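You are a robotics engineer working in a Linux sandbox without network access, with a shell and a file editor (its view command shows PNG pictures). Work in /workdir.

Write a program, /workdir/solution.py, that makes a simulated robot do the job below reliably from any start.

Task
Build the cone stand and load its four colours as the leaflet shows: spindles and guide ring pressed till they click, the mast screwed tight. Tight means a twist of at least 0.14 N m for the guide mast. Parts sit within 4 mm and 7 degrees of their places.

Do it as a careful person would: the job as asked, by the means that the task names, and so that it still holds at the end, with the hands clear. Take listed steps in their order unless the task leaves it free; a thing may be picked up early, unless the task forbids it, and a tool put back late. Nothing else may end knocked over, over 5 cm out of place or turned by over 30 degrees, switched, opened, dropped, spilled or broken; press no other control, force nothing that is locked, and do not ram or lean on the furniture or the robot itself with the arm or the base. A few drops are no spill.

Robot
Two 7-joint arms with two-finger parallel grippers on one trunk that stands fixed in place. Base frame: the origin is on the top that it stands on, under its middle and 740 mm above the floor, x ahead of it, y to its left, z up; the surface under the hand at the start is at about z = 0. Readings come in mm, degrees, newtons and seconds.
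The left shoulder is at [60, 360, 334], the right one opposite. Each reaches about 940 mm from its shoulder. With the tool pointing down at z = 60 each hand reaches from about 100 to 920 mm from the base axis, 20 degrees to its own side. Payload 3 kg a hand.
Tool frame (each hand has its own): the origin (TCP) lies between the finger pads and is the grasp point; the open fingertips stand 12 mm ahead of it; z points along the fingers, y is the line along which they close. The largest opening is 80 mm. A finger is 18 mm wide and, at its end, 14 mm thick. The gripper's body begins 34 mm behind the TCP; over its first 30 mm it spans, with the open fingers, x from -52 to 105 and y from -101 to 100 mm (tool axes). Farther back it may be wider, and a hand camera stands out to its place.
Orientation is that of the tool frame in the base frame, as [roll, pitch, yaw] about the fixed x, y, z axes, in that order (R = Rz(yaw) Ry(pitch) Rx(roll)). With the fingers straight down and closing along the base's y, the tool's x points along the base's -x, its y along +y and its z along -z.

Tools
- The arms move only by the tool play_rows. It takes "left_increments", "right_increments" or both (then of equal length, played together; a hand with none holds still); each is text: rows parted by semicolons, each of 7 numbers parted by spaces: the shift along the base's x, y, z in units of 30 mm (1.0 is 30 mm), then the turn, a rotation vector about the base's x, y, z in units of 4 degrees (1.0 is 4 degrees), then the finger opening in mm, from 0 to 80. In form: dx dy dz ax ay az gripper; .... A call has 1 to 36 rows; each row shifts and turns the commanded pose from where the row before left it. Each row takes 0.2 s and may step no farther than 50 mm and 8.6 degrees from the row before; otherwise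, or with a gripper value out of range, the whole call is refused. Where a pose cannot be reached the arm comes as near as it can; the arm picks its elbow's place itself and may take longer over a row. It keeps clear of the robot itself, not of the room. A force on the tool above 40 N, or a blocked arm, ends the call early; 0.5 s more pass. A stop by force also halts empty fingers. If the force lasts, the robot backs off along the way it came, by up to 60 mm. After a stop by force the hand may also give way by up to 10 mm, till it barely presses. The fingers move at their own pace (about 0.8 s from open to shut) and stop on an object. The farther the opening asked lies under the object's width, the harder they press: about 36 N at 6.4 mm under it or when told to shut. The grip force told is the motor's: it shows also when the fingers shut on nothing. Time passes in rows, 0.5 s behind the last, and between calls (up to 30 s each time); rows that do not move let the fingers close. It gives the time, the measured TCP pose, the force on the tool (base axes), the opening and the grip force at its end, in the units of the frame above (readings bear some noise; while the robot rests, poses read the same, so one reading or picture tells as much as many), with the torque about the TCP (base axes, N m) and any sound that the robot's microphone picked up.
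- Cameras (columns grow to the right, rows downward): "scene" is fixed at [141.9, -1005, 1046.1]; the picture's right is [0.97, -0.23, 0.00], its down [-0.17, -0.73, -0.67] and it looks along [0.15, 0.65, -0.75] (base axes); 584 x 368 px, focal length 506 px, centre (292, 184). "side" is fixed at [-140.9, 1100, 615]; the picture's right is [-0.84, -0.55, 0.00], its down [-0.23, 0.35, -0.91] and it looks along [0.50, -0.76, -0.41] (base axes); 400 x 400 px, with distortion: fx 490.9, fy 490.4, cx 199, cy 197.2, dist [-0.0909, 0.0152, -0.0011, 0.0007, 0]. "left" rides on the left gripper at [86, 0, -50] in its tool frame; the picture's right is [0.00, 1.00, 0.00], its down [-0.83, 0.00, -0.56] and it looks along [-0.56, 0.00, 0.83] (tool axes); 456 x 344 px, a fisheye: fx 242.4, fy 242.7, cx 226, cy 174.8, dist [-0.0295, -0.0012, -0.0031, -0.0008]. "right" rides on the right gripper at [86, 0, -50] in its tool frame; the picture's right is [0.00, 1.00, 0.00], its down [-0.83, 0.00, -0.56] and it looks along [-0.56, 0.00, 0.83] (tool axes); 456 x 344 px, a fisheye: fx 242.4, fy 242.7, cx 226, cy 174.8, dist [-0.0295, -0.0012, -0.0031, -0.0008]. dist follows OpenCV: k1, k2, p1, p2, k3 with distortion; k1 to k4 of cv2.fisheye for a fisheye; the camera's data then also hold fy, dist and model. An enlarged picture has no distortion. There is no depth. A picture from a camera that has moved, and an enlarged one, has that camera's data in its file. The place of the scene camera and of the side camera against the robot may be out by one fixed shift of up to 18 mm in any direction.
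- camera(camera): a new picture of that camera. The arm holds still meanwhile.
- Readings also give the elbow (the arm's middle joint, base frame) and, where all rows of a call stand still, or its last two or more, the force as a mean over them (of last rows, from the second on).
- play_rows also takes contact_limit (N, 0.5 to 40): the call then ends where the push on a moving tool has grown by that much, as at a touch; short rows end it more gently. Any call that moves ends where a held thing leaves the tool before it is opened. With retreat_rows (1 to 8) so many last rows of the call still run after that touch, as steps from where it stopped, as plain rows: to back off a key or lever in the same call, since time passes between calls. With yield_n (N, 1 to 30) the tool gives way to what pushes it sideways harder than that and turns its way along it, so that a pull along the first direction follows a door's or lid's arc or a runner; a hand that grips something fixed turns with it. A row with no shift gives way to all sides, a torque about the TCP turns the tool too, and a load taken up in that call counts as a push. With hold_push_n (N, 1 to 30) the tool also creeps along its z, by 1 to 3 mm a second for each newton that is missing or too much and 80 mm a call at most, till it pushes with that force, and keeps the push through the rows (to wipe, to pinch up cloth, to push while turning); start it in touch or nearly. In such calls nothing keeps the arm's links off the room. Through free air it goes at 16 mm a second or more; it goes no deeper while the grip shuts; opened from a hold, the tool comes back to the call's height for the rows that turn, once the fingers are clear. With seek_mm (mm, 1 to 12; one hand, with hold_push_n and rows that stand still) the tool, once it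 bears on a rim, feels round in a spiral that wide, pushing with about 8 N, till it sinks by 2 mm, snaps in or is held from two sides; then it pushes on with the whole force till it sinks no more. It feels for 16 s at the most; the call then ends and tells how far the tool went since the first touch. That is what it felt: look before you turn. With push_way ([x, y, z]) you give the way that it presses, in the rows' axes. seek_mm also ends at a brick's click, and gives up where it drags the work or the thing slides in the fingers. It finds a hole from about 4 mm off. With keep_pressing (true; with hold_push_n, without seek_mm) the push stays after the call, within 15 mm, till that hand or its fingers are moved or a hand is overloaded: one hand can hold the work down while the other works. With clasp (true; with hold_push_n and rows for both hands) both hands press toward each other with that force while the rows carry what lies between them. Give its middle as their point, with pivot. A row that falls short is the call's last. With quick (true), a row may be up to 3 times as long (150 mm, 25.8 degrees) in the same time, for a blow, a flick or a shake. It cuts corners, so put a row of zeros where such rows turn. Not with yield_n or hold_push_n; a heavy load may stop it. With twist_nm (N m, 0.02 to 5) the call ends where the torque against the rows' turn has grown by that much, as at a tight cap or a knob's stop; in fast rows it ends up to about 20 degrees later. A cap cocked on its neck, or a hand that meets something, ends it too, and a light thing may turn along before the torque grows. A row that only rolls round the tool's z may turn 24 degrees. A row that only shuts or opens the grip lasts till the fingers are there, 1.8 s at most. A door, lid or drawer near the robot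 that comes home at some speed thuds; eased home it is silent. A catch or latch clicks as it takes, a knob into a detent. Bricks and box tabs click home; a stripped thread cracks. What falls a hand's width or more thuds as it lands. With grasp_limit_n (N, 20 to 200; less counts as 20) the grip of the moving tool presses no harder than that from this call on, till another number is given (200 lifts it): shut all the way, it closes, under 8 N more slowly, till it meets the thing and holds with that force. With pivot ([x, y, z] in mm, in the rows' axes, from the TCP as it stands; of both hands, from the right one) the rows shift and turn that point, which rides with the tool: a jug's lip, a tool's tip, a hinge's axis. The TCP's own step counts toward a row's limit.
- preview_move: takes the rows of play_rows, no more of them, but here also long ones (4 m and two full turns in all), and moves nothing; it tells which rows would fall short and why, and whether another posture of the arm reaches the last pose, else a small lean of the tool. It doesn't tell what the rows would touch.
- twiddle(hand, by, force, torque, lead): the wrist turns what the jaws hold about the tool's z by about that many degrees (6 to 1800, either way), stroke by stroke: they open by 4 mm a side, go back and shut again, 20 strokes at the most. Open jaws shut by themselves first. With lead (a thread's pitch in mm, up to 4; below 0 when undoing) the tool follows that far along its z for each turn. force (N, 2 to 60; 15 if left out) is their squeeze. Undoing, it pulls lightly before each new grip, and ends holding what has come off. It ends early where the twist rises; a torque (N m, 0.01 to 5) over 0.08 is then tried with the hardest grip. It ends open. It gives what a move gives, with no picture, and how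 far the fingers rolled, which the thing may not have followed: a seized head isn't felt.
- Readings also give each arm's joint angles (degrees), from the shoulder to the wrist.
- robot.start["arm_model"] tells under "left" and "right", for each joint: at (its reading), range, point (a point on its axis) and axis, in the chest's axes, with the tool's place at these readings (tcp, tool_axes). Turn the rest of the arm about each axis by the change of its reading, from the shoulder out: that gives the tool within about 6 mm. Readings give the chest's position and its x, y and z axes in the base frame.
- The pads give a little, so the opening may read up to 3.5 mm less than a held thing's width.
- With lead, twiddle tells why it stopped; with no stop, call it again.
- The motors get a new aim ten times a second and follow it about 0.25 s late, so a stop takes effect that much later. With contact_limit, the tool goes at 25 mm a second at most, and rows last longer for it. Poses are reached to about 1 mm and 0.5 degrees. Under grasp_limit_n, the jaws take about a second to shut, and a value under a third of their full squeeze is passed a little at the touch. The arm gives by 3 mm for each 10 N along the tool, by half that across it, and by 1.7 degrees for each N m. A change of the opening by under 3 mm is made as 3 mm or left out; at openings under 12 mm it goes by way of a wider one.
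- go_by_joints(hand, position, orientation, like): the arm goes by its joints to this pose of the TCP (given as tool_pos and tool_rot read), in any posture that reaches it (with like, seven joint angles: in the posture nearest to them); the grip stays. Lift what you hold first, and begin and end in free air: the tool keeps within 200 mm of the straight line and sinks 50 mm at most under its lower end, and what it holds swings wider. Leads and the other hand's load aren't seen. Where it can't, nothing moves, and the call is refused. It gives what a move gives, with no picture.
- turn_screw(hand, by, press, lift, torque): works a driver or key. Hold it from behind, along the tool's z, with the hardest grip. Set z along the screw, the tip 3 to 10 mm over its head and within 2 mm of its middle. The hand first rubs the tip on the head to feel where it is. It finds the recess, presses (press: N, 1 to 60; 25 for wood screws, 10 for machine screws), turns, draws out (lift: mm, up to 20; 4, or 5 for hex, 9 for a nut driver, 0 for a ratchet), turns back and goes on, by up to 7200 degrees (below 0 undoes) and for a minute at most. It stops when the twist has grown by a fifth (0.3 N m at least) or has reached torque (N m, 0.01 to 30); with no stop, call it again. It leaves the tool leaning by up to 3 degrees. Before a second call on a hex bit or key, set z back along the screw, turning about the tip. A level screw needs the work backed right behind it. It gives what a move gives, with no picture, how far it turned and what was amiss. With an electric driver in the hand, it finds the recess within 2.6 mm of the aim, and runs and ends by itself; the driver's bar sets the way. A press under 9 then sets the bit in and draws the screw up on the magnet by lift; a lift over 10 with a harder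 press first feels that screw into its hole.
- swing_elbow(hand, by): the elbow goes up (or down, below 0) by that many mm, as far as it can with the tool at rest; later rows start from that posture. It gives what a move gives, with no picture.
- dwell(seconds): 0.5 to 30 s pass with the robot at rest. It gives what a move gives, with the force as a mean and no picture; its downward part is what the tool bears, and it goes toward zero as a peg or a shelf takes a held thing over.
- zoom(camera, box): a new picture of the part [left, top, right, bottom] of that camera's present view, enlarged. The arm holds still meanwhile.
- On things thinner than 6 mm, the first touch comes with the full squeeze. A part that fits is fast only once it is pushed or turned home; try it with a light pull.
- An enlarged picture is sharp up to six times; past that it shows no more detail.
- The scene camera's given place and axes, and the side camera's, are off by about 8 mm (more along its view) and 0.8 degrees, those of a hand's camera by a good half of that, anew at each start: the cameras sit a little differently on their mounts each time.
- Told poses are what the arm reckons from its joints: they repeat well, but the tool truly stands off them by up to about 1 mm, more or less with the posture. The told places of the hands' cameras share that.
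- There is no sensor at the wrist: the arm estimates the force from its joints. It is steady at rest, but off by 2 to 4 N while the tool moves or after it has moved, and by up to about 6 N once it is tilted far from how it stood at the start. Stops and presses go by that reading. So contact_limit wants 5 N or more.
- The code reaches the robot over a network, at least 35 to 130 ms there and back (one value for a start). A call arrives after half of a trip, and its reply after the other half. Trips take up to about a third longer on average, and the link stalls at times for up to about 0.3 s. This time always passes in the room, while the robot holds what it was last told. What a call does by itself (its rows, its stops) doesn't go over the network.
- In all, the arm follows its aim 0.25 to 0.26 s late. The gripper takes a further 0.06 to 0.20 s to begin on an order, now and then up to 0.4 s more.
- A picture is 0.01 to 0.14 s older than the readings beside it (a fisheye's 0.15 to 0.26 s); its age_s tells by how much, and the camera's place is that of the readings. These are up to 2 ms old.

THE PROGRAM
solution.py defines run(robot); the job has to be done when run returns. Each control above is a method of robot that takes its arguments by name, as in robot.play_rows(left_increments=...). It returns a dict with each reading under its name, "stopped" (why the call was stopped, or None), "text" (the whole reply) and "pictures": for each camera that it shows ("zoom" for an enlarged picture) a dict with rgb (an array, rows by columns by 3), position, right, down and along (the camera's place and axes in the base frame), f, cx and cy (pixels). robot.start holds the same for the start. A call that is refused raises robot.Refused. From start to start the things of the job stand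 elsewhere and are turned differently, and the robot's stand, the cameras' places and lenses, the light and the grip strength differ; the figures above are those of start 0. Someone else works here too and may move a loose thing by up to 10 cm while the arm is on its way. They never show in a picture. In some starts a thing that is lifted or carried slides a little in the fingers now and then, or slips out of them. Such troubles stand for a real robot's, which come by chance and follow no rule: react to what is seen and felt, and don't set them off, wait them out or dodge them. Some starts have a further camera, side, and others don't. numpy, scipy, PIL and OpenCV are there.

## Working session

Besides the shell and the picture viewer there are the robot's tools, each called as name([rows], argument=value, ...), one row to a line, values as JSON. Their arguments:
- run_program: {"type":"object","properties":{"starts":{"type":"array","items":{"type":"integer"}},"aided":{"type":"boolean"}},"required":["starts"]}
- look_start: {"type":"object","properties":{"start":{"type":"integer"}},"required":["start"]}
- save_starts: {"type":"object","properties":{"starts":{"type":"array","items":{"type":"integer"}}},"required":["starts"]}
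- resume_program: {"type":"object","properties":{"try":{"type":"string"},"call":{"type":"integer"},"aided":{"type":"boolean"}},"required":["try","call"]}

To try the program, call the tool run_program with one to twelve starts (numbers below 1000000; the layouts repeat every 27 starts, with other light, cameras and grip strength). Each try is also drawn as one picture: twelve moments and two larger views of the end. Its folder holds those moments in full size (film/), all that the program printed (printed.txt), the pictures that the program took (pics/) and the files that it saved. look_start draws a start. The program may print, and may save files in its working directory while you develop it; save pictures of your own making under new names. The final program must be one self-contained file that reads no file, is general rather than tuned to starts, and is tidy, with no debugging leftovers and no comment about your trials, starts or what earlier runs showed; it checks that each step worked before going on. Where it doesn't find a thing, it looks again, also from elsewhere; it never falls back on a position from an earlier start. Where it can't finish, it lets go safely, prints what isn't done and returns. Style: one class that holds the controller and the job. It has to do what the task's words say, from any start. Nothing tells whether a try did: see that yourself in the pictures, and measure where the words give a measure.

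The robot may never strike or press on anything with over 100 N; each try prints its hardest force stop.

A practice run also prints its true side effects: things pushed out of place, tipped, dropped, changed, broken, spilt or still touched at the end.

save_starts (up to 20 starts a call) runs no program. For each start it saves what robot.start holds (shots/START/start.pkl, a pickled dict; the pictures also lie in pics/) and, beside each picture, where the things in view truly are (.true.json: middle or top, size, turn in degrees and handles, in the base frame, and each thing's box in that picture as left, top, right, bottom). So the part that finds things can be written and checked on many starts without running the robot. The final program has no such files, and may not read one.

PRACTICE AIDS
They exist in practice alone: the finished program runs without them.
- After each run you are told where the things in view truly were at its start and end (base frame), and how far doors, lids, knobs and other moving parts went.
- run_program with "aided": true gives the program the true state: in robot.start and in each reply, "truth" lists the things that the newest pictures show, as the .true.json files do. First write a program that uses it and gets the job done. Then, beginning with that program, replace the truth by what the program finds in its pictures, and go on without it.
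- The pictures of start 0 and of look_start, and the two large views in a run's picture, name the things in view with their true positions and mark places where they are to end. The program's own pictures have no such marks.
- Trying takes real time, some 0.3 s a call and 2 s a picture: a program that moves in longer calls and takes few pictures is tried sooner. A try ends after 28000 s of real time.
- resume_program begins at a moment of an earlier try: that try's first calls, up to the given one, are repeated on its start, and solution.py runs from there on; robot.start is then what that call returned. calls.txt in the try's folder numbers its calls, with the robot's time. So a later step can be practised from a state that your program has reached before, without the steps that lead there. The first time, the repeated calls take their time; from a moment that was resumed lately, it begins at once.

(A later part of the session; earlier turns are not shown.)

```bash
cd /workdir && cat src/50_plan.py
```

```text
    # ------------------------------------------------------------------ choosing grips and placings

    def grip_pose(self, thing, grip):
        """The pose of a grip (heading, lean, height along the part, opening)."""
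        pose = np.array([0, 0, 0, grip.heading, grip.lean], float)
        pose[:3] = thing.foot + grip.along * thing.axis - self.axes(pose) @ PINCH
        return self.off_ground(pose, grip.opening)

    def fingertips(self, pose, opening):
        corners = [[x, side * y, 12] for x in (-9, 9) for side in (-1, 1) for y in (0, opening / 2, opening / 2 + 14)]
        return pose[:3] + corners @ self.axes(pose).T

    def off_ground(self, pose, opening):
        """The pose, raised till the fingertips are clear of the table and the slabs."""
        tips = self.fingertips(pose, opening)
        return self.raised(pose, max(0, self.ground(tips) + 2.2 - tips[:, 2].min()))

    def hover_height(self, thing, pose):
        """The height over a grip from which the part is looked at."""
        spheres = self.placed(thing.kind, thing.foot, thing.axis)
        return max((spheres[:, 2] + spheres[:, 3]).max() + 38, 120, pose[2] + 50)

    def way_out(self, hand, thing, pose):
        """The change of pose for each mm that a hand rises from a grip: straight up, but away from its arm's base."""
        outward = (pose[:3] - self.arms[hand].foot)[:2]
        cramped = thing.place is None and np.linalg.norm(outward) < 200
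        return np.array([*(0.6 * cramped * self.unit(outward)), 1, 0, 0])

    def holding(self, thing, along, place, axes):
        """How a part lies in the tool frame once the fingers have centred it."""
        axis = self.unit(thing.axis @ axes * [1, 0, 1])
        foot = (thing.foot + along * thing.axis - place) @ axes * [1, 0, 1] - along * axis
        return SimpleNamespace(thing=thing, foot=foot, axis=axis, spoke=thing.spoke @ axes)

    @staticmethod
    def carried(held, place, axes):
        """The foot and axis of a held part in the base frame."""
        return place + axes @ held.foot, axes @ held.axis

    @staticmethod
    def lean_for(held, place):
        """The hand's lean at which a held part has the tilt that a place asks for."""
        slant = np.degrees(np.arctan2(held.axis[0], -held.axis[2]))
        return slant - np.sign(slant) * place.tilt

    def held_pose(self, held, place, heading, foot):
        """The pose that brings a held part's foot to a point; the ring's spokes go square to the plate."""
        pose = np.array([0, 0, 0, heading, self.lean_for(held, place)])
        if held.thing.kind == "ring":
            pose[3] += self.wrap(self.slabs["plate"][2] - self.bearing(self.axes(pose) @ held.spoke), 45)
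        pose[:3] = foot - self.axes(pose) @ held.foot
        return pose

    def place_poses(self, held, place, heading):
        """The pose over a place and the one at which the part is let go."""
        last = self.held_pose(held, place, heading, self.at(place, place.home))
        over = self.raised(last, place.entry - place.home + 32)
        if held.thing.kind == "pad" and place is held.thing.goal:
            last[2] = PAD_RELEASE
        return over, self.off_ground(last, PARTS[held.thing.kind]["opening"])

    def suits(self, held, place):
        """Whether a part can be put in a place as it lies in the fingers."""
        only_stood_up = not place.tilt and (place is not held.thing.goal or held.thing.kind in PIN_IN_BLOCK)
        return abs(self.lean_for(held, place)) <= (65 if only_stood_up else 45)

    def finishes(self, held):
        """Whether a part can also be made fast as it lies in the fingers. The mast is turned about the tool's axis."""
        lean = abs(self.lean_for(held, held.thing.goal))
        if held.thing.kind == "mast":
            return lean <= 3 and abs(held.foot[0]) < 8 and 140 < held.foot[2] < 169
        return lean <= 45

    def free_spots(self, hand, thing, near, room):
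        """Points of the table with this much room round them, in easy reach of a hand, the best first."""
        spheres, spots = np.vstack([self.slab_spheres(), self.standing([thing])]), []
        for point in itertools.product(range(240, 541, 50), range(-575, 576, 50)):
            gap = (np.linalg.norm(spheres[:, :2] - point, axis=1) - spheres[:, 3]).min()
            if gap > room and 330 < self.apart(point, self.arms[hand].foot) < 620 and self.apart(point, near) > 50:
                spots.append((max(0, room + 70 - gap) + 0.1 * self.apart(point, near), point))
        return [np.array([*point, 0.0]) for _, point in sorted(spots)]

    def lying_places(self, hand, held, near, spheres):
        """Places to lay a part, each with a heading, from which it can be taken at the slant that stands it up."""
        part = PARTS[held.thing.kind]
        (height, tilt), half = part["lying"], part["outline"][-1][1] / 2
        for spot in self.free_spots(hand, held.thing, near, half + 20):
            for heading in range(0, 360, 60):
                outward = -self.yawed(heading)[:, 0]
                again = np.array([*(spot + (part["grips"][0] - half) * outward)[:2], height + 12, heading, 42.0])
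                if self.cost(hand, held.thing, self.raised(again, 100), again, spheres, part["opening"])[0] < 15:
                    place = self.new_place("table", (spot - half * outward)[:2], height + 60, height, tilt)
                    yield place, [heading + 180 * (held.axis[0] > 0)]

    def destinations(self, hand, held, near, spheres):
        """Groups of places, each with the hand's headings: the part's seat, places to stand it, places to lay it."""
        thing = held.thing
        yield [(thing.goal, self.slabs["plate"][2] + np.arange(0, 360, 45 if thing.kind == "ring" else 15))]
        if thing.kind in PIN_IN_BLOCK:
            yield [(self.slot(thing.kind, hole), self.slabs["block"][2] + np.arange(0, 360, 30))
                   for hole in self.empty_holes("block")]
        else:
            yield [(self.new_place("table", spot[:2], 45, 0), np.arange(0, 360, 30))
                   for spot in self.free_spots(hand, thing, near, 105 if thing.kind == "ring" else 65)[:4]]
        if PARTS[thing.kind]["lying"]:
            yield itertools.islice(self.lying_places(hand, held, near, spheres), 8)

    def cost(self, hand, thing, over, last, spheres, opening):
        """What speaks against going straight down from one pose to another, and the joint angles at the first."""
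        poses = self.between(hand, over, last, (1, 0.75, 0.4, 0), False)
        gap, below = self.sweep(hand, poses[:1], None, spheres, opening)
        if gap > 1:
            more, angles = self.sweep(hand, poses[1:], below, spheres, opening)
            gap = min(gap, more)
        if gap <= 1:
            return np.inf, None
        column = self.arms[self.other(hand)].foot
        crowding = max(0, 280 - self.apart(last, column)) * (1.0 if abs(last[1]) > abs(column[1]) else 0.4)
        repeats = sum(12 + 25 * (abs(self.wrap(last[3] - old[3])) < 25) for used, old in thing.tried
                      if used == hand and self.apart(last, old) < 40)
        strain = max(self.strain(hand, below), self.strain(hand, angles))
        return 2 * max(0, 15 - gap) + strain + max(0, abs(last[4]) - 45) + crowding + repeats, angles

    def placings(self, hand, held, near, spheres):
        """The ways (cost, place, heading, pose over the place) to put a held part down, the best first."""
        for rank, group in enumerate(self.destinations(hand, held, near, spheres)):
            ways, detours = [], rank or not self.finishes(held)
            for place, headings in group:
                for heading in headings if self.suits(held, place) else ():
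                    over, last = self.place_poses(held, place, heading)
                    cost = self.cost(hand, held.thing, over, last, spheres, PARTS[held.thing.kind]["opening"])[0]
                    if cost < np.inf:
                        ways.append((DETOUR * detours + cost, place, heading, over))
            yield from sorted(ways, key=lambda way: way[0])[:6]

    def ways_to_grip(self, thing):
        """The headings, heights along a part and openings that may do for it, each with what speaks against it."""
        part, tilt = PARTS[thing.kind], self.tilt(thing.axis)
        first = self.bearing(thing.axis) if tilt else 0 if thing.place is None else self.slabs[thing.place.slab][2]
        for turn in range(0, 360, 15):
            skew = np.sin(np.radians(tilt)) * abs(self.wrap(turn, 180))
            for rank, along in enumerate(part["grips"] if tilt else part["grips"][:1]) if skew < 46 else ():
                yield first + turn, along, part["opening"] + 10 * (skew > 31), skew + 10 * rank
                if skew < 16 and thing.place is None:
                    yield first + turn, along, 2 * self.radius(thing.kind, along) + 9, skew + 10 * rank + 15

    def grips(self, hand, thing, lean, spheres):
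        """The grips with which a hand at this lean can close on a part and has room to square it, the best first."""
        own, found = self.placed(thing.kind, thing.foot, thing.axis), []
        near = spheres[np.linalg.norm(spheres[:, :3] - thing.foot, axis=1) < 330]
        for heading, along, opening, dislike in self.ways_to_grip(thing):
            grip = SimpleNamespace(hand=hand, heading=heading, lean=lean, along=along, opening=min(opening, 80))
            pose = self.grip_pose(thing, grip)
            grip.way = self.way_out(hand, thing, pose)
            if ((thing.foot + along * thing.axis)[2] < self.fingertips(pose, 0)[:, 2].min() + 2
                    or any(self.hand_gap(pose + up * grip.way, own, grip.opening) < 1 for up in (0, 15, 35))
                    or self.hand_gap(pose, near, grip.opening) < 1):
                continue
            grip.over = pose + (self.hover_height(thing, pose) - pose[2]) * grip.way
            grip.held = self.holding(thing, along, pose[:3], self.axes(pose))
            turned = self.placed(thing.kind, *self.carried(grip.held, pose[:3], self.axes(pose)))
            if min(self.gap(turned, near), self.gap((turned + own) / 2, near)) < min(0, self.gap(own, near)) - 3:
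                continue
            if lean > 40 and self.solve(hand, grip.over) is None:
                grip.over, dislike = pose + 50 * grip.way, dislike + 10
            cost, grip.angles = self.cost(hand, thing, grip.over, pose, spheres, grip.opening)
            grip.cost = cost + dislike
            found.append(grip)
        return sorted((grip for grip in found if grip.cost < np.inf), key=lambda grip: grip.cost)

    def choose_grip(self, thing):
        """The grip with which a part can best be taken up and brought to its seat, or else nearer to that."""
        upright, least, best, placings = self.tilt(thing.axis) == 0, np.inf, None, {}
        scenes = {hand: self.surroundings(hand, [thing], self.parked_angles(self.other(hand), thing.foot)) for hand in HANDS}
        starts = [((0.4 * abs(lean) + 0.01 * lean ** 2 if upright else 0.1 * (42 - lean)) + 4 * (lean < 0)
                   + 6 * (self.arms[hand].facing is not None), hand, lean)
                  for hand in HANDS for lean in (0, 12, 22, 32, 42, -12, -22)]
        for prior, hand, lean in sorted(starts):
            for grip in self.grips(hand, thing, lean, scenes[hand])[:4 if upright else 10] if prior < least else ():
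                key = (hand, grip.along, round(self.lean_for(grip.held, thing.goal) / 5))
                if prior + grip.cost < least and key not in placings:
                    placings[key] = list(itertools.islice(self.placings(hand, grip.held, thing.foot, scenes[hand]), 2))
                for cost, _, _, target in placings.get(key, ()):
                    if prior + grip.cost + cost < least and all(
                            self.route(hand, grip.over, grip.angles, goal, scenes[hand], load)[0] is not None
                            for goal, load in ((self.home(hand), None), (target, self.load(grip.held)))):
                        least, best = prior + grip.cost + cost, grip
        if best is None:
            self.forget(thing, self.middle(thing.kind, thing.foot, thing.axis))
            raise self.Trouble("no hand can get at the %s" % thing.name)
        return best

    def choose_placing(self, hand, to_seat=True):
        """The place, the heading and the pose over it for the part that a hand holds."""
        held, pose, spheres = self.arms[hand].held, self.pose(hand), self.surroundings(hand)
        for _, place, heading, over in self.placings(hand, held, pose, spheres):
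            if ((to_seat or place is not held.thing.goal)
                    and self.route(hand, pose, self.joints(hand), over, spheres, self.load(held))[0] is not None):
                return place, heading, over
        raise self.Trouble("there is nowhere to put the %s" % held.thing.name)
```

```bash
cd /workdir && cat src/60_job.py; sed -n 50,72p src/30_see.py
```

```text
    # ------------------------------------------------------------------ taking parts up

    def holder(self, thing):
        return next((hand for hand in HANDS if self.arms[hand].held and self.arms[hand].held.thing is thing), None)

    def held_foot(self, hand):
        return self.carried(self.arms[hand].held, *self.measured(hand))[0]

    def fit_spokes(self, view, ring):
        """The way of one of the ring's spokes, from its eight eyes, and how well they fit."""
        frame = self.frame_along(ring.axis)
        eyes = np.vstack([self.circle(self.yawed(angle) @ [EYE_CIRCLE, 0, EYE_TOP], radius, 12)
                          for angle in range(0, 360, 45) for radius in (2, 5)])
        edges = np.c_[ring.foot + eyes[:, :3] @ frame.T, eyes[:, 3:] @ frame.T]
        _, turned, score = self.match([(view, edges[self.in_sight(view, edges[:, :3])])], ring.foot,
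                                      [*self.level_freedoms(1.5), [0, 0, 0, *(24 * ring.axis)]])
        return turned @ frame[:, 0], score

    def look_closely(self, hand, thing):
        """Measures a part that the hand hovers over."""
        part = PARTS[thing.kind]
        middle = self.middle(thing.kind, thing.foot, thing.axis)
        view = self.look(hand, middle, part["frame"])
        tilt = self.tilt(thing.axis)
        freedoms = self.level_freedoms(12, 8 * (tilt > 30)) + self.tips(thing.axis, 6) * (0 < tilt <= 30)
        foot, axis, score = self.recognise([view], thing, thing.foot, thing.axis, freedoms)
        if score < 0.9 * part["sure"]:
            self.forget(thing, middle)
            raise self.Trouble("the %s is not where it was" % thing.name)
        thing.foot, thing.axis = foot, axis
        if thing.kind == "ring":
            thing.spoke, score = self.fit_spokes(view, thing)
            if score < 0.4:
                raise self.Trouble("the ring's spokes are not clear")

    def approach(self, thing):
        """Brings a hand over a part, following it if it has been moved. Returns the grip and its pose."""
        for _ in range(4):
            grip, expected = self.choose_grip(thing), thing.foot
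            hand, opening = grip.hand, grip.opening
            thing.tried.append((hand, grip.over))
            self.park(self.other(hand), thing.foot)
            self.arms[hand].opening = opening
            self.travel(hand, grip.over)
            self.refresh(self.look(hand))
            if self.apart(thing.foot, expected) < 14:
                self.look_closely(hand, thing)
                pose = self.grip_pose(thing, grip)
                way_down = [pose + share * (grip.over[2] - pose[2]) * grip.way for share in (1, 0.5, 0.2, 0)]
                if self.sweep(hand, way_down, self.joints(hand), self.surroundings(hand, [thing]), opening)[0] > 0:
                    return grip, pose
        raise self.Trouble("no hand got over the %s" % thing.name)

    def descend(self, hand, pose, contact_limit, way=STRAIGHT_UP):
        """Gets in line over a pose and goes down to it, or till the hand touches."""
        self.leg(hand, pose + max(self.pose(hand)[2] - pose[2] - 5, 10) * way)
        self.glide(hand, pose, contact_limit=contact_limit)

    def grasp(self, thing):
        """Closes a hand on a part where it is. Returns the grip."""
        grip, pose = self.approach(thing)
        hand, part = grip.hand, PARTS[thing.kind]
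        self.descend(hand, pose, 12, grip.way)
        if not self.arrived(hand, pose):
            raise self.Trouble("the %s hand met something on its way down to the %s" % (hand, thing.name))
        self.set_opening(hand, part["squeeze"])
        self.call("dwell", seconds=0.7)
        if thing.kind != "pad" and abs(self.state[hand + "_width"] + 1 - 2 * self.radius(thing.kind, grip.along)) > 6:
            self.set_opening(hand, grip.opening)
            raise self.Trouble("the fingers missed the %s" % thing.name)
        self.arms[hand].held = self.holding(thing, grip.along, *self.measured(hand))
        self.forget(thing, pose[:3])
        return grip

    def lose(self, hand):
        """Notes that the part has left the hand."""
        arm = self.arms[hand]
        thing, arm.held = arm.held.thing, None
        self.forget(thing, self.measured(hand)[0])
        raise self.Trouble("the %s slipped out of the %s hand" % (thing.name, hand))

    def check_grip(self, hand):
        """Makes sure that the fingers still have their part: by their opening or, for the soft pad, by sight."""
        held = self.arms[hand].held
        if held is not None and held.thing.kind == "pad":
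            self.check_hold(hand)
        elif held is not None and self.call("dwell", seconds=1.0)[hand + "_width"] < 4:
            self.lose(hand)

    def check_hold(self, hand):
        """Looks at how the part lies in the fingers now."""
        held = self.arms[hand].held
        thing, (foot, axis) = held.thing, self.carried(held, *self.measured(hand))
        view = self.look(hand, self.middle(thing.kind, foot, axis), PARTS[thing.kind]["frame"] + 12)
        if view.opening < 4:
            self.lose(hand)
        place, axes = view.tool
        closing, pinch = axes[:, 1], place + axes @ PINCH
        aside = [*(2 * closing), 0, 0, 0]
        foot, axis, _ = self.fit_part([view], thing, foot, axis, [aside, [0, 0, 30, 0, 0, 0]], reluctance=0.06)
        slides = [[*(8 * axis), 0, 0, 0], [*(5 * np.cross(closing, axis)), 0, 0, 0], [0, 0, 0, *(16 * closing)], aside]
        foot, axis, score = self.fit_part([view], thing, foot, axis, slides, pinch, reluctance=0.06)
        if thing.kind == "pad" and self.state[hand + "_grasp_force"] < PAD_GRIP:
            if score < 0.45 or (pinch - self.middle("pad", foot, axis))[2] > 14:
                self.lose(hand)
        if score < 0.4:
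            if thing.kind != "pad":
                self.check_grip(hand)
            raise self.Trouble("it is not clear how the %s lies in the fingers" % thing.name)
        held.foot, held.axis = (foot - place) @ axes, axis @ axes

    # ------------------------------------------------------------------ putting parts down

    def present(self, hand, to_seat=True):
        """Brings the held part over a place and measures both. Returns the place and the heading."""
        held = self.arms[hand].held
        for _ in range(4):
            place, heading, over = self.choose_placing(hand, to_seat)
            held.thing.tried.append((hand, over))
            self.travel(hand, over)
            self.refresh(self.look(hand))
            self.check_hold(hand)
            now = self.place_poses(held, place, heading)[0]
            if self.suits(held, place) and self.apart(now, over) < 10 and abs(now[4] - over[4]) < 6:
                return place, heading
        raise self.Trouble("the %s could not be brought over its place" % held.thing.name)

    def sight_pin(self, hand, place):
        """Measures a held pin's tip and its hole in one picture, if the camera can take in both. Returns the hole."""
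        held, hole = self.arms[hand].held, self.at(place, place.entry)
        foot, axis = self.carried(held, *self.measured(hand))
        view = self.look(hand, (foot + hole) / 2 + 8 * UP, 26)
        if not self.in_sight(view, hole):
            return hole
        hole, score = self.fit_hole(view, hole, 4)
        tip, _, fit = self.fit_part([view], held.thing, foot, axis, self.level_freedoms(3), least_shown=0.15)
        if min(score, fit) < GOOD_FIT:
            raise self.Trouble("the %s's tip or its hole is not clear" % held.thing.name)
        held.foot = (tip - view.tool[0]) @ view.tool[1]
        return hole

    def nudge(self, hand, shift, count=1, **options):
        return self.rows(hand, [(np.asarray(shift, float) / count, np.zeros(3))] * count, **options)

    def lower(self, hand, place, heading, foot):
        """Lowers the held part straight down till its foot is at a point or it touches. Returns what is left."""
        self.descend(hand, self.held_pose(self.arms[hand].held, place, heading, foot), 10)
        return self.held_foot(hand)[2] - foot[2]

    def enter_hole(self, hand, place, heading):
        """Sets a pin's tip into its hole, dabbing round the point where that is seen if need be."""
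        hole, name = self.sight_pin(hand, place), self.arms[hand].held.thing.name
        if self.lower(hand, place, heading, hole + 3 * UP) > 2:
            raise self.Trouble("the %s touched down early" % name)
        for offset in np.vstack([self.circle(np.zeros(3), *ring) for ring in DAB_RINGS])[:, :3]:
            for _ in range(2):
                miss = (hole + offset - self.held_foot(hand)) * [1, 1, 0]
                if np.linalg.norm(miss) > 0.6:
                    self.nudge(hand, miss)
            self.nudge(hand, (hole - self.held_foot(hand) - 4.5 * UP) * UP, 7, contact_limit=6)
            if self.held_foot(hand)[2] < hole[2] - 2.5:
                return
            self.nudge(hand, 3 * UP)
        raise self.Trouble("the %s did not find its hole" % name)

    def set_down(self, hand, place, heading):
        """Sets the held part into its hole, over its pin or onto the table."""
        held = self.arms[hand].held
        if held.thing.kind in PIN_IN_BLOCK and place.slab != "table":
            self.enter_hole(hand, place, heading)
            self.nudge(hand, (max(place.home + 1, place.entry - 8) - self.held_foot(hand)[2]) * UP, 5, contact_limit=6)
        elif held.thing.kind == "ring" and place.slab != "table":
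            self.lower(hand, place, heading, self.at(place, place.entry - 4))
        else:
            last = self.place_poses(held, place, heading)[1]
            if self.lower(hand, place, heading, self.carried(held, last[:3], self.axes(last))[0] - UP) > 13:
                raise self.Trouble("the %s did not go down to its place" % held.thing.name)

    def press_home(self, hand):
        """Pushes the held part down till it clicks."""
        thing = self.arms[hand].held.thing
        seeking = dict(seek_mm=4) if thing.kind == "ring" else {}
        for force in (22, 30, 30):
            text = self.rest(hand, 8, hold_push_n=force, push_way=[0, 0, -1], **seeking)["text"]
            thing.fast = any(sound in text.partition("heard")[2] for sound in ("snap", "click"))
            if thing.fast:
                return
        if self.held_foot(hand)[2] > thing.goal.entry - 2.5:
            raise self.Trouble("the %s did not go onto its seat" % thing.name)

    def tighten(self, hand):
        """Screws the held mast in till the twist tells that it is tight; the fingers end open."""
        arm, mast = self.arms[hand], self.arms[hand].held.thing
        knob = mast.goal.home + PARTS["mast"]["grips"][0] + PINCH[2] + 2
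        for turn in (360, 1800, 1800, 1800):
            reply = self.call("twiddle", hand=hand, by=turn, force=15, lead=MAST_PITCH, torque=MAST_TWIST)
            arm.aim, arm.opening = self.measured(hand), reply[hand + "_width"]
            mast.fast = "rose to the torque" in reply["text"]
            if mast.fast:
                return
            if abs(knob - arm.aim[0][2]) > 3:
                self.nudge(hand, (knob - arm.aim[0][2]) * UP, 4, contact_limit=8)

    def let_go(self, hand, place):
        """Opens the fingers round a part that is in its place and lifts the hand off it."""
        arm = self.arms[hand]
        thing, (foot, axis) = arm.held.thing, self.carried(arm.held, *self.measured(hand))
        arm.held = None
        if place.slab == "table":
            thing.foot, thing.axis = np.array([*foot[:2], place.home]), axis if place.tilt else UP
        else:
            self.put(thing, place)
        self.set_opening(hand, PARTS[thing.kind]["opening"])
        pose = self.pose(hand)
        self.leg(hand, self.raised(pose, max(self.hover_height(thing, pose), 135) - pose[2]), speed=15.0)

    def check_seat(self, hand, thing):
        """Looks whether a part is on its seat and home."""
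        seat = thing.goal
        view = self.look(hand, self.middle(thing.kind, thing.foot, UP), PARTS[thing.kind]["frame"] + 8)
        foot, _, score = self.fit_part([view], thing, self.at(seat, seat.home + 3), UP, self.level_freedoms(3, lift=12),
                                       reluctance=0.04)
        if score < 0.4:
            self.forget(thing, foot)
            raise self.Trouble("the %s is not on its seat" % thing.name)
        home = foot[2] < seat.home + 3
        thing.done = {"mast": home and thing.fast, "pad": True, "cone": home}.get(thing.kind, home or thing.fast)
        if not thing.done:
            thing.foot[2] = max(foot[2], seat.home)
            raise self.Trouble("the %s is not home" % thing.name)

    # ------------------------------------------------------------------ the job

    def advance(self, thing):
        """Takes a part from wherever it is onto its seat, or else to a place from which that can be done."""
        hand, place = self.holder(thing), None
        if hand is None:
            if thing.foot is None:
                self.search(thing)
                if thing.place is thing.goal and thing.kind in ("pad", "cone"):
                    return self.check_seat(next(hand for hand in HANDS if self.arms[hand].facing is None), thing)
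            start, grip = thing.place, self.grasp(thing)
            hand = grip.hand
            if start is thing.goal and thing.kind != "cone":
                place = start
            else:
                rise = 45 + (0 if start is None else start.entry - start.home)
                self.leg(hand, self.pose(hand) + rise * grip.way, speed=14.0)
        if place is None:
            self.check_hold(hand)
            place, heading = self.present(hand)
            self.set_down(hand, place, heading)
        final = place is thing.goal and self.finishes(self.arms[hand].held)
        if final and thing.kind == "mast":
            self.tighten(hand)
        elif final and thing.kind in ("spindle", "ring"):
            self.press_home(hand)
        self.let_go(hand, place)
        if final:
            self.check_seat(hand, thing)

    def back_off(self):
        """Lifts the working hand, with whatever it holds, clear of the work."""
        for hand in HANDS:
            arm, pose = self.arms[hand], self.pose(hand)
            low = pose[2] if arm.held is None else min(pose[2], self.held_foot(hand)[2])
            if arm.facing is None and low < 200:
                with contextlib.suppress(self.Trouble):
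                    self.glide(hand, self.raised(pose, max(CARRY_FLOOR - low, 0) + 20), contact_limit=20)
            elif arm.facing is None:
                self.straighten(hand)

    def persist(self, step, *arguments, until=lambda: True):
        """Does a step till it has worked, backing off each time that it fails."""
        for _ in range(MAX_ATTEMPTS):
            try:
                step(*arguments)
                if until():
                    return
            except self.Trouble as trouble:
                print("Trying again:", trouble)
                self.back_off()
        raise self.Stuck("too many attempts at one step")

    def assign_seats(self):
        """Gives each part its seat on the plate, the cones as the leaflet shows."""
        for kind, part in PARTS.items():
            things = [thing for thing in self.things if thing.kind == kind]
            if kind == "cone":
                things.sort(key=lambda cone: self.colour_plan.index(cone.tint))
            for thing, point in zip(things, CORNERS if len(things) > 1 else [(0.0, 0.0)]):
                thing.goal = self.new_place("plate", point, part["entry"], part["home"])

    def build(self):
        self.persist(self.survey)
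        self.assign_seats()
        for hand in reversed(HANDS):
            self.persist(self.calibrate, hand)
        self.review()
        for thing in self.things:
            if thing.foot is None:
                self.persist(self.search, thing)
        order = sorted(self.things, key=lambda thing: (list(PARTS).index(thing.kind), -thing.goal.point[0], -thing.goal.point[1]))
        for thing in order:
            self.persist(self.advance, thing, until=lambda: thing.done)

    def clear_hand(self, hand):
        """Puts down what a hand may still hold and takes it away from the work."""
        arm = self.arms[hand]
        if arm.held is not None:
            with contextlib.suppress(self.Trouble):
                place, heading = self.present(hand, to_seat=False)
                self.set_down(hand, place, heading)
                self.let_go(hand, place)
        if arm.held is not None:
            pose = self.pose(hand)
            self.glide(hand, self.raised(pose, 14 - pose[2]), contact_limit=8)
            arm.held = None
            self.set_opening(hand, 80)
        if arm.facing is None:
            self.withdraw(hand)

    def run(self):
        try:
            self.build()
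        except self.Stuck as reason:
            print("Stopping:", reason)
        for hand in HANDS:
            with contextlib.suppress(self.Trouble):
                self.clear_hand(hand)
        undone = [thing.name for thing in self.things if not thing.done]
        print("Not done: " + ", ".join(undone) if undone else "The cone stand is built and loaded.")


def run(robot):
    ConeStand(robot).run()
        return local[..., :2] * scale[..., None] * [lens["f"], lens.get("fy", lens["f"])] + [lens["cx"], lens["cy"]]

    @staticmethod
    def sample(image, pixels):
        parts = np.array_split(np.clip(pixels, -1e4, 1e4).astype(np.float32), len(pixels) // 30000 + 1)
        return np.concatenate([cv2.remap(image, part[..., 0], part[..., 1], cv2.INTER_LINEAR) for part in parts])

    def tint(self, view, name):
        """How well each pixel has this colour, from 0 to 1."""
        if name not in view.tints:
            middle, slack, saturations, brightnesses = TINTS[name]
            hue, saturation, brightness = cv2.split(view.hsv)
            view.tints[name] = np.float32(np.interp(np.abs(self.wrap(hue - middle)), (slack / 2, slack), (1, 0))
                                          * np.interp(saturation, saturations, (0, 1, 1, 0))
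                                          * np.interp(brightness, brightnesses, (0, 1, 1, 0)))
        return view.tints[name]

    def tint_at(self, view, name, points):
        """The mean of a colour over those of the points that are in sight."""
        values = self.sample(self.tint(view, name), self.project(view, points)[None])[0]
        seen = self.in_sight(view, points)
        return float(values[seen].mean()) if seen.any() else 0.0
```

```bash
cd /workdir && cat dev/sv.py dev/lg.sh dev/hooks.py dev/drop.py; python dev/sv.py 029_start58 223 231 239
```

```text
# usage: sv.py run n1 n2 ... : montage of views, with the believed places of things drawn
import sys; sys.path.insert(0,'/workdir/dev')
from off import *
ims=[]; d=None
for a in sys.argv[1:]:
    if 'start' in a: d=loadrun(a); continue
    e=min(d['views'],key=lambda e:abs(e['n']-int(a))); c,v=restore(d,e)
    ed=[np.zeros((0,6))]+[c.circle(t.foot,8,12) for t in c.things if t.foot is not None]
    im=draw(c,v,np.vstack(ed),520/v.lens['rgb'].shape[1]); cv2.putText(im,'%d %s'%(e['n'],e['tag']),(5,15),0,0.5,(0,0,255),1); ims.append(im)
grid(ims,min(3,len(ims)),'/tmp/a.png')
# usage: lg.sh run from to
awk -v a=${2:-0} -v b=${3:-9999} '$1+0>=a && $1+0<=b && $1 ~ /^[0-9]+$/' /workdir/runs/$1*/log.txt | grep -v "  slab " | sed -e 's/; the commanded pose.*//' -e 's/play_rows //' -e 's/stopped in row [0-9]* ([a-z]* hand)://' -e 's/the force on the tool changed by as much as was asked/TOUCH/' -e 's/  */ /g' | cut -c1-${W:-210}


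# ======== development hooks ========
import pickle as _pk, traceback as _tb, time as _time, copy as _copy
np.set_printoptions(precision=1, suppress=True, linewidth=200)
_CALLS = []; _LOG = []; _VIEWS = []; _N = [0]; _FITS = []
def _log(*a):
    _LOG.append('%3d ' % _N[0] + ' '.join(str(x) for x in a))
_call = ConeStand.call
def _call2(self, name, **k):
    _N[0] += 1
    r = _call(self, name, **k)
    t = r['text']
    extra = [l for l in t.split('\n') if any(w in l for w in ('heard', 'stopped', 'out of reach', 'went since', 'rolled', 'fall'))]
    h = k.get('hand') or ('left' if 'left_increments' in k else 'right')
    S = self.state
    _CALLS.append("%d %s %s t=%.1f %s F%s w%.1f g%.1f %s" % (_N[0], name, h, S["t"], np.array(S[h + "_tool_pos"]), S[h + "_contact_force"], S[h + "_width"], S[h + "_grasp_force"], {a: b for a, b in k.items() if "incr" not in a and a not in ("hand", "like")}))
    if extra or name == 'twiddle':
        _log('  !', name, h, 't=%.0f' % r['t'], np.array(r[h + '_tool_pos']), 'F', r[h + '_contact_force'], 'T', r[h + '_wrist_torque'], 'w', r[h + '_width'], r[h + '_grasp_force'], ' | '.join(extra)[:330])
    return r
ConeStand.call = _call2
_look = ConeStand.look
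def _look2(self, hand, point=None, radius=None):
    v = _look(self, hand, point, radius)
    held = self.arms[hand].held
    _VIEWS.append(dict(n=_N[0], hand=hand, pic=v.lens, tool=v.tool, width=v.opening, truth=self.state.get('truth'), tag=_tb.extract_stack()[-2].name,
                       joints={h: self.joints(h) for h in HANDS}, facing={h: self.arms[h].facing for h in HANDS},
                       snap=_copy.deepcopy(dict(things=self.things, slabs=self.slabs, held=held,
                                               err=self.arms[hand].camera_error, white=self.arms[hand].white, exposure=self.arms[hand].exposure))))
    return v
ConeStand.look = _look2
_TN = {'mast': 'guide mast', 'spindle': 'cone spindle', 'pad': 'felt pad', 'cone': 'embroidery cone', 'ring': 'guide ring'}
def _true(self, thing, foot, axis):
    T = [t for t in (self.state.get('truth') or []) if _TN[thing.kind] in t['name']]
    if not T or foot is None: return ''
    mid = self.middle(thing.kind, foot, axis)
    t = min(T, key=lambda t: np.linalg.norm(mid - t['centre']))
    return 'true-est %s tilt %s/%.0f' % (t['centre'] - mid, t['tilt'], self.tilt(axis))
def _wrap(name, after=None):
    f = getattr(ConeStand, name)
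    def g(self, *a, **k):
        try:
            r = f(self, *a, **k)
        except (ConeStand.Trouble, ConeStand.Stuck) as e:
            if not getattr(e, 'seen', 0): e.seen = 1; _log('TROUBLE', name, e, '' if not _FITS else 'fit %.2f' % _FITS[-1][2])
            raise
        if after: after(self, r, *a, **k)
        return r
    setattr(ConeStand, name, g)
_wrap('fit_part', lambda s, r, *a, **k: _FITS.append(r))
_wrap('survey', lambda s, r: _log('survey', s.slabs['plate'], s.slabs['block'], s.slabs['sheet'], s.colour_plan, [t.name for t in s.things if t.foot is None]))
_wrap('calibrate', lambda s, r, h: _log('cal', h, s.arms[h].camera_error, s.slabs['plate']))
_wrap('choose_grip', lambda s, r, t: _log('GRIP', t.name, t.foot, '' if t.axis[2] == 1 else np.round(t.axis, 2).tolist(), r.hand, '%.0f %.0f %.0f c%.0f' % (r.heading, r.lean, r.along, r.cost), 't=%.0f' % s.state['t']))
_wrap('choose_placing', lambda s, r, *a, **k: _log('  to', r[0].slab, np.array(r[0].point), r[0].tilt, r[2][3:]))
_wrap('look_closely', lambda s, r, h, t: _log('  close', t.foot, '%.2f' % _FITS[-1][2], _true(s, t, t.foot, t.axis)))
_wrap('grasp', lambda s, r, t, *a, **k: _log('  picked', s.state[r.hand + '_width'], s.state[r.hand + '_grasp_force']))
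_wrap('press_home', lambda s, r, h, *a, **k: _log('  pressed', s.held_foot(h)))
_wrap('set_down', lambda s, r, h, *a, **k: _log('  set down', s.held_foot(h)))
_wrap('sight_pin', lambda s, r, h, p: _log('  pin hole', r - s.at(p, p.entry), 'tip %.2f' % _FITS[-1][2], s.arms[h].held.foot))
def _gl(s, r, h, goal, *a, **k):
    d = s.pose(h) - goal; d[3] = s.wrap(d[3])
    if np.abs(d).max() > 2 and not r['stopped']: _log('  off pose', h, d, s.state[h + '_contact_force'], s.joints(h))
_wrap('glide', _gl)
_wrap('review', lambda s, r: _log('review', s.slabs['block'], s.things[0].foot))
_wrap('advance'); _wrap('lose'); _wrap('present'); _wrap('persist')
_wrap('search', lambda s, r, t: _log('  FOUND', t.name, t.foot, np.round(t.axis, 2).tolist(), t.place and t.place.slab, '%.2f' % _FITS[-1][2], _true(s, t, t.foot, t.axis)))
_wrap('move_slab', lambda s, r, n, p: _log('  slab', n, p) if s.colour_plan else None)
_wrap('find_standing', lambda s, r, v, ts: _log('  refound', r, [(t.name[0], t.foot) for t in ts]) if ts and s.things[0].goal else None)
def _nh(s, r, h):
    held = s.arms[h].held
    _log('  hold', held.thing.kind, held.foot, '%.1f' % np.degrees(np.arctan2(held.axis[0], -held.axis[2])), '%.2f' % _FITS[-1][2], _true(s, held.thing, *s.carried(held, *s.measured(h))), 'w', s.state[h + '_width'], s.state[h + '_grasp_force'])
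_wrap('check_hold', _nh)
_wrap('check_seat', lambda s, r, h, t: _log('  seat fit', _FITS[-1][0] - t.foot, '%.2f' % _FITS[-1][2], _true(s, t, t.foot, t.axis)))
def run(robot):
    c = ConeStand(robot); t0 = _time.process_time(); t1 = _time.time()
    try:
        c.run()
    except Exception:
        _log(_tb.format_exc()); print(_tb.format_exc()[-200:])
    _log('cpu', _time.process_time() - t0, 'real', _time.time() - t1, 't', c.state['t'])
    open('log.txt', 'w').write('\n'.join(_LOG) + '\n')
    open("all.txt", "w").write("\n".join(_CALLS))
    _pk.dump(dict(views=_VIEWS, start={k: v for k, v in robot.start.items()}), open('data.pkl', 'wb'))


# ---- dev only: lets go of things on purpose in mid-carry, to practise the recovery
_rng = np.random.default_rng(int(_time.time() * 1000) % 100000)
_DROP = {}
_leg = ConeStand.leg
def _leg2(self, hand, goal, swing=False, speed=40.0):
    arm = self.arms[hand]
    if swing and arm.held is not None and _DROP.get(id(arm.held.thing), 0) < _PLAN.get(arm.held.thing.kind, 0) and _rng.random() < _CHANCE[arm.held.thing.kind]:
        _DROP[id(arm.held.thing)] = _DROP.get(id(arm.held.thing), 0) + 1
        mid = self.between(hand, self.pose(hand), goal, [_rng.uniform(0.05, 1)], True)[0]
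        _leg(self, hand, mid, True, speed)
        _log('DROP', arm.held.thing.name, self.held_foot(hand))
        self.set_opening(hand, 80); self.call('dwell', seconds=1.0)
        self.lose(hand)
    return _leg(self, hand, goal, swing, speed)
ConeStand.leg = _leg2
_PLAN = dict(mast=1, spindle=1, pad=1, cone=1, ring=1); _CHANCE = dict(mast=0.6, spindle=0.5, pad=0.3, cone=0.4, ring=0.6)
_persist = ConeStand.persist
def _persist2(self, step, *a, **k):
    try:
        return _persist(self, step, *a, **k)
    except ConeStand.Stuck as e:
        if step.__name__ == 'g' and a and hasattr(a[0], 'kind'):
            _log('GAVE UP', a[0].name, e); raise
        raise
ConeStand.persist = _persist2
```

```bash
cd /workdir && W=220 sh dev/lg.sh 029_start58 170 260 | head -150
```

```text
173 close [267.2 202.4 10. ] 0.73 
177 picked 13.3 36.1
180 hold spindle [-13.8 0.2 69.9] 10.0 0.81 w 13.3 36.1
180 to plate [-50. 50.] 0.0 [249.9 10. ]
183 refound False [('r', array([ 404.1, -176.5, 0. ])), ('b', array([ 304. , -168.1, 0. ]))]
184 hold spindle [-13.9 0.3 69.9] 9.9 0.85 w 13.3 36.0
185 pin hole [-0.8 0.3 0. ] tip 0.78 [-14. 0.2 69.9]
189 set down [338. 71. 6.6]
190 ! right t=416 [338.3 71.6 74.1] F [-4.7, -1.6, 21.6] T [-0.09, -0.07, 0.12] w 13.3 35.9 heard: snap
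190 pressed [338.9 73.8 2.9]
192 off pose right [ 0.2 -3.1 -8.3 0. 0. ] [-0.2, -0.6, -0.3] [ 55.3 16.8 2.2 128.3 -3.9 44.3 -9.3]
195 seat fit [-0.8 0.1 0.3] 0.77 
195 GRIP spindle [217.3 209.2 10. ] left 501 42 56 c1 t=422
207 close [218.1 210.2 10. ] 0.80 
211 picked 12.9 35.2
214 hold spindle [-36. 0.7 43.9] 42.4 0.65 w 12.9 35.9
214 to plate [-50. -50.] 0.0 [70.1 42.4]
221 refound False [('r', array([ 404.1, -176.5, 0. ])), ('y', array([ 317.9, -260.6, 0. ])), ('b', array([ 304. , -168.1, 0. ]))]
222 hold spindle [-38.1 -0. 47.1] 41.1 0.66 w 12.9 35.8
223 TROUBLE sight_pin the spindle's tip or its hole is not clear fit 0.56
226 hold spindle [-38.7 -0. 47.4] 41.3 0.73 w 12.9 36.3
226 to plate [-50. -50.] 0.0 [-19.2 41.3]
229 refound False [('y', array([ 317.9, -260.6, 0. ]))]
230 hold spindle [-37.6 -0.2 45.6] 41.4 0.66 w 12.9 36.3
231 TROUBLE sight_pin the spindle's tip or its hole is not clear fit 0.64
234 hold spindle [-38.9 -1. 46. ] 41.7 0.71 w 12.9 35.9
234 to plate [-50. -50.] 0.0 [25.5 41.7]
237 refound False [('y', array([ 317.9, -260.6, 0. ]))]
238 hold spindle [-40.6 -0.5 47.5] 41.5 0.68 w 12.9 35.8
239 TROUBLE sight_pin the spindle's tip or its hole is not clear fit 0.58
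242 hold spindle [-40.6 -0.3 48.3] 41.0 0.77 w 12.9 35.9
242 to plate [-50. -50.] 0.0 [70.3 41. ]
243 ! left t=509 [302.8 -24.6 125.8] F [-1.1, -0.6, 2.0] T [-0.02, -0.04, 0.0] w 0.0 27.8 the held thing left the tool
244 TROUBLE lose the spindle slipped out of the left hand fit 0.77
```

View /tmp/a.png

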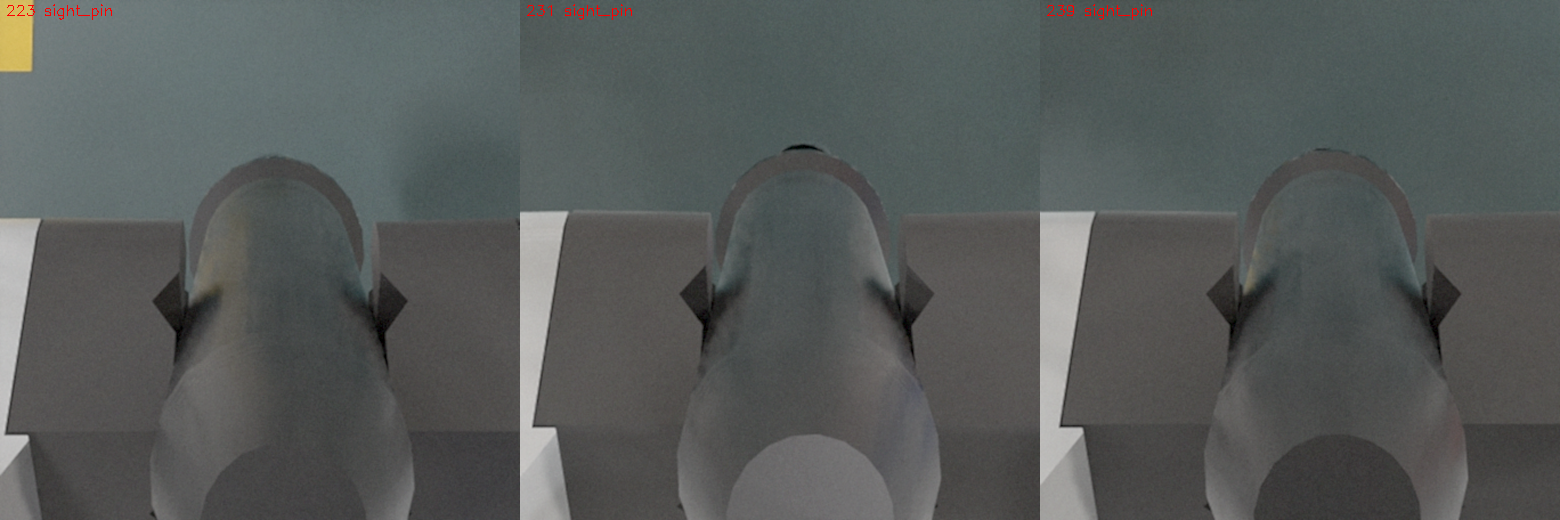

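```bash
cd /workdir && W=220 sh dev/lg.sh 029_start58 244 330 | head -50; echo; W=200 sh dev/lg.sh 029_start61 130 380 | grep -v "TOUCH" | head -90
```

```text
244 TROUBLE lose the spindle slipped out of the left hand fit 0.77
289 FOUND spindle [303.3 -23.3 5. ] [0.0, 0.0, 1.0] plate 0.54 
289 GRIP spindle [303.3 -23.3 5. ] right -20 22 56 c12 t=599
294 refound False [('y', array([ 317.9, -260.6, 0. ]))]
295 close [303.1 -24. 5. ] 0.82 
299 picked 13.3 36.1
300 ! right t=623 [301.2 -23.2 63.1] F [-1.2, -2.0, 20.5] T [-0.2, 0.06, 0.16] w 13.3 35.7 heard: snap
300 pressed [303.2 -23.8 3.7]
302 off pose right [ 0.1 -0.6 -5.8 0. 0. ] [1.7, -0.6, 2.0] [ 45.6 1.4 11.1 153. -48.9 29.2 -59.7]
305 seat fit [-0.3 -0.6 0. ] 0.82 
305 GRIP felt pad [378.9 411.7 0. ] left 195 12 4 c3 t=629
317 close [380.2 415.6 0. ] 0.73 
321 picked 52.8 0.9
324 hold pad [-3.1 1.3 15.2] 12.8 0.65 w 52.8 1.6
324 to plate [50. 50.] 0.0 [160.2 12.8]
330 hold pad [-2.8 0.8 15.2] 13.1 0.66 w 52.8 1.0

130 hold spindle [-13. -0.8 59. ] 11.8 0.81 w 13.2 40.9
130 to plate [50. 50.] 0.0 [251.6 11.8]
133 refound False [('r', array([ 446. , -191.8, 0. ])), ('b', array([ 296.4, -199.9, 0. ]))]
134 hold spindle [-12.9 -0.5 59.9] 10.5 0.83 w 13.2 40.8
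135 pin hole [-0. -0. 0.] tip 0.76 [-12.6 -0.5 60. ]
139 set down [356.3 29.5 6.8]
140 ! right t=363 [355.7 30.5 64.8] F [-4.1, -1.4, 21.3] T [-0.15, -0.21, -0.06] w 13.2 41.5 heard: snap
140 pressed [356.7 31.7 3.5]
142 off pose right [-1.1 -3.4 -8.7 0. -0.1] [-1.6, 1.5, -0.7] [ 51.2 13.9 2.2 132.8 -5.6 43.4 -13.7]
145 seat fit [-0.2 0.2 -0.2] 0.78 
145 GRIP spindle [338.2 193.6 10. ] right 325 -12 56 c3 t=369
151 close [338. 193.8 10. ] 0.86 
155 picked 13.2 41.0
158 hold spindle [ 9.1 -0.1 57.8] -11.0 0.86 w 13.2 40.9
158 to plate [ 50. -50.] 0.0 [311.7 -11. ]
163 refound False [('r', array([ 446. , -191.8, 0. ])), ('y', array([ 199.3, -246.6, 0. ])), ('g', array([ 409.9, -276.8, 0. ]))]
164 hold spindle [12.3 0.1 57.1] -14.1 0.84 w 13.2 41.5
165 pin hole [0. 0.7 0. ] tip 0.77 [12.5 0.1 57.1]
167 TROUBLE set_down the spindle touched down early fit 0.77
170 TROUBLE lose the spindle slipped out of the right hand fit 0.77
202 FOUND spindle [321.6 -67.1 20.2] [0.11, 0.08, 0.99] None 0.40 
202 GRIP spindle [321.6 -67.1 20.2] [0.11, 0.08, 0.99] left 52 32 56 c4 t=472
208 refound False [('y', array([ 199.3, -246.6, 0. ])), ('b', array([ 296.4, -199.9, 0. ]))]
209 close [326.8 -63.7 19.9] 0.55 
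213 picked 12.9 40.1
214 ! left t=497 [327. -61.6 123.4] F [2.2, -0.3, 2.6] T [0.08, 0.17, -0.24] w 12.9 41.2 heard: pop
216 hold spindle [-38.9 0.8 56.9] 34.4 0.71 w 12.9 41.0
216 to plate [ 50. -50.] 0.0 [161.7 34.4]
219 refound False [('r', array([ 446. , -191.8, 0. ])), ('g', array([ 409.9, -276.8, 0. ]))]
220 hold spindle [-38.3 1.2 53.9] 35.0 0.63 w 12.9 41.3
221 pin hole [ 0. -0.3 0. ] tip 0.61 [-38.9 1.4 53.5]
340 TROUBLE set_down the spindle did not find its hole fit 0.61
343 hold spindle [-39.5 1. 56.2] 33.6 0.72 w 12.9 40.8
343 to plate [ 50. -50.] 0.0 [87.2 33.6]
346 refound False [('r', array([ 446. , -191.8, 0. ])), ('y', array([ 199.3, -246.6, 0. ])), ('g', array([ 409.9, -276.8, 0. ])), ('b', array([ 296.4, -199.9, 0. ]))]
347 hold spindle [-42.3 1.7 61.3] 31.4 0.77 w 12.9 40.9
348 pin hole [ 0.3 -0.1 0. ] tip 0.74 [-42.4 1.6 61.2]
354 set down [326.2 -64.6 7.4]
355 ! left t=657 [325. -60.8 79.3] F [1.2, 6.0, 20.0] T [0.06, 0.36, 0.06] w 12.9 41.1 heard: snap
355 pressed [326.6 -65.1 5. ]
357 off pose left [-0.8 -0.3 -6.3 0. 0. ] [2.1, -2.1, 1.1] [ 55.2 24. 8.2 116.2 -19.3 69.5 -17.3]
360 seat fit [-0. -0.2 -0. ] 0.71 
360 GRIP spindle [289.8 184.5 10. ] right 236 12 56 c0 t=663
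375 close [289. 185.3 10. ] 0.71 
379 picked 13.2 41.3
```

```bash
cd /workdir && sed -n 164,172p runs/029_start61/all.txt | cut -c1-200; sed -n 216,240p runs/029_start61/all.txt | cut -c1-200; python dev/sv.py 029_start61 165 201 202 209 220 221
```

```text
164 zoom right t=397.4 [326.2 -67.  104.8] F[-1.0, 1.9, 0.8] w13.2 g41.5 {'camera': 'right', 'box': [96, 83, 356, 344]}
165 zoom right t=397.4 [326.2 -67.  104.8] F[-1.0, 1.9, 0.8] w13.2 g41.5 {'camera': 'right', 'box': [181, 121, 273, 212]}
166 play_rows right t=399.7 [326.9 -67.4  99.8] F[0.5, 2.1, 0.7] w7.6 g40.9 {}
167 play_rows right t=400.9 [326.9 -67.3 101.5] F[-0.2, 0.9, 5.5] w0.0 g30.9 {'contact_limit': 10}
168 play_rows right t=405.4 [327.2 -68.2 198.1] F[-0.1, 1.0, 0.5] w0.0 g30.7 {'contact_limit': 20}
169 dwell right t=406.7 [327.1 -68.1 198.2] F[-0.1, 1.0, 0.6] w0.0 g30.4 {'seconds': 0.7}
170 zoom right t=406.7 [327.1 -68.1 198.2] F[-0.1, 1.0, 0.6] w0.0 g30.4 {'camera': 'right', 'box': [95, 81, 358, 344]}
171 play_rows right t=408.3 [327.2 -68.9 217.7] F[-0.4, 1.5, 0.7] w0.0 g30.3 {'contact_limit': 20}
172 play_rows right t=412.2 [410.3 -90.2 229.5] F[-0.3, 1.1, 1.1] w80.0 g0.1 {}
216 zoom right t=498.3 [ 200.7 -892.5  310.6] F[-0.2, 2.2, 0.0] w80.0 g0.1 {'camera': 'left', 'box': [99, 93, 349, 344]}
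217 play_rows left t=502.9 [324.9 -65.2 116.4] F[1.0, -0.5, 0.3] w12.9 g41.2 {}
218 dwell right t=504.3 [ 200.6 -892.5  310.7] F[-0.2, 2.2, 0.1] w80.0 g0.0 {'seconds': 0.7}
219 camera right t=504.3 [ 200.6 -892.5  310.7] F[-0.2, 2.2, 0.1] w80.0 g0.0 {'camera': 'left'}
220 zoom right t=504.3 [ 200.6 -892.5  310.7] F[-0.2, 2.2, 0.1] w80.0 g0.0 {'camera': 'left', 'box': [110, 111, 342, 344]}
221 zoom right t=504.3 [ 200.6 -892.5  310.7] F[-0.2, 2.2, 0.1] w80.0 g0.0 {'camera': 'left', 'box': [189, 200, 265, 276]}
222 play_rows left t=506.6 [325.5 -64.3 110.8] F[1.3, -0.4, 1.2] w12.9 g41.0 {}
223 play_rows left t=508.4 [325.2 -64.3  83.6] F[-0.5, 1.3, 0.7] w12.9 g40.6 {'contact_limit': 10}
224 play_rows left t=509.2 [325.1 -64.9  84. ] F[-0.1, 2.4, 0.9] w12.9 g40.9 {}
225 play_rows left t=510.1 [325.1 -64.7  84. ] F[0.5, 1.8, 0.9] w12.9 g40.7 {}
226 play_rows left t=512.1 [324.7 -64.7  80.2] F[0.6, 1.3, 1.6] w12.9 g40.9 {'contact_limit': 6}
227 play_rows left t=512.9 [324.8 -64.9  83. ] F[1.4, 2.0, -0.1] w12.9 g41.2 {}
228 play_rows left t=513.8 [325.3 -64.8  83. ] F[-0.9, 1.2, 0.5] w12.9 g41.5 {}
229 play_rows left t=514.6 [325.3 -64.7  83.1] F[-2.2, 0.7, 0.7] w12.9 g41.2 {}
230 play_rows left t=516.4 [325.5 -64.6  80.5] F[-1.3, 0.3, 1.8] w12.9 g40.7 {'contact_limit': 6}
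231 play_rows left t=517.2 [326.4 -64.6  82.9] F[-1.1, 0.6, 0.8] w12.9 g40.9 {}
232 play_rows left t=518.1 [326.3 -64.6  82.9] F[-0.2, 0.4, 0.8] w12.9 g41.2 {}
233 play_rows left t=519.0 [325.5 -63.8  82.9] F[1.3, -1.0, 0.8] w12.9 g40.9 {}
234 play_rows left t=520.8 [325.1 -63.4  80.4] F[0.6, -0.8, 3.1] w12.9 g40.7 {'contact_limit': 6}
235 play_rows left t=521.6 [325.  -63.6  83.2] F[1.5, -1.9, 3.4] w12.9 g41.2 {}
236 play_rows left t=522.6 [324.7 -63.2  83.1] F[3.2, -3.1, 1.3] w12.9 g41.6 {}
237 play_rows left t=523.5 [324.2 -63.3  83. ] F[5.1, -1.0, 1.0] w12.9 g40.8 {}
238 play_rows left t=525.5 [323.3 -63.2  80.4] F[1.8, 0.0, 3.4] w12.9 g41.3 {'contact_limit': 6}
239 play_rows left t=526.3 [323.1 -63.2  82.5] F[1.9, -0.2, 1.4] w12.9 g41.2 {}
240 play_rows left t=527.2 [322.4 -64.   82.5] F[3.1, 0.6, 1.4] w12.9 g40.8 {}
```

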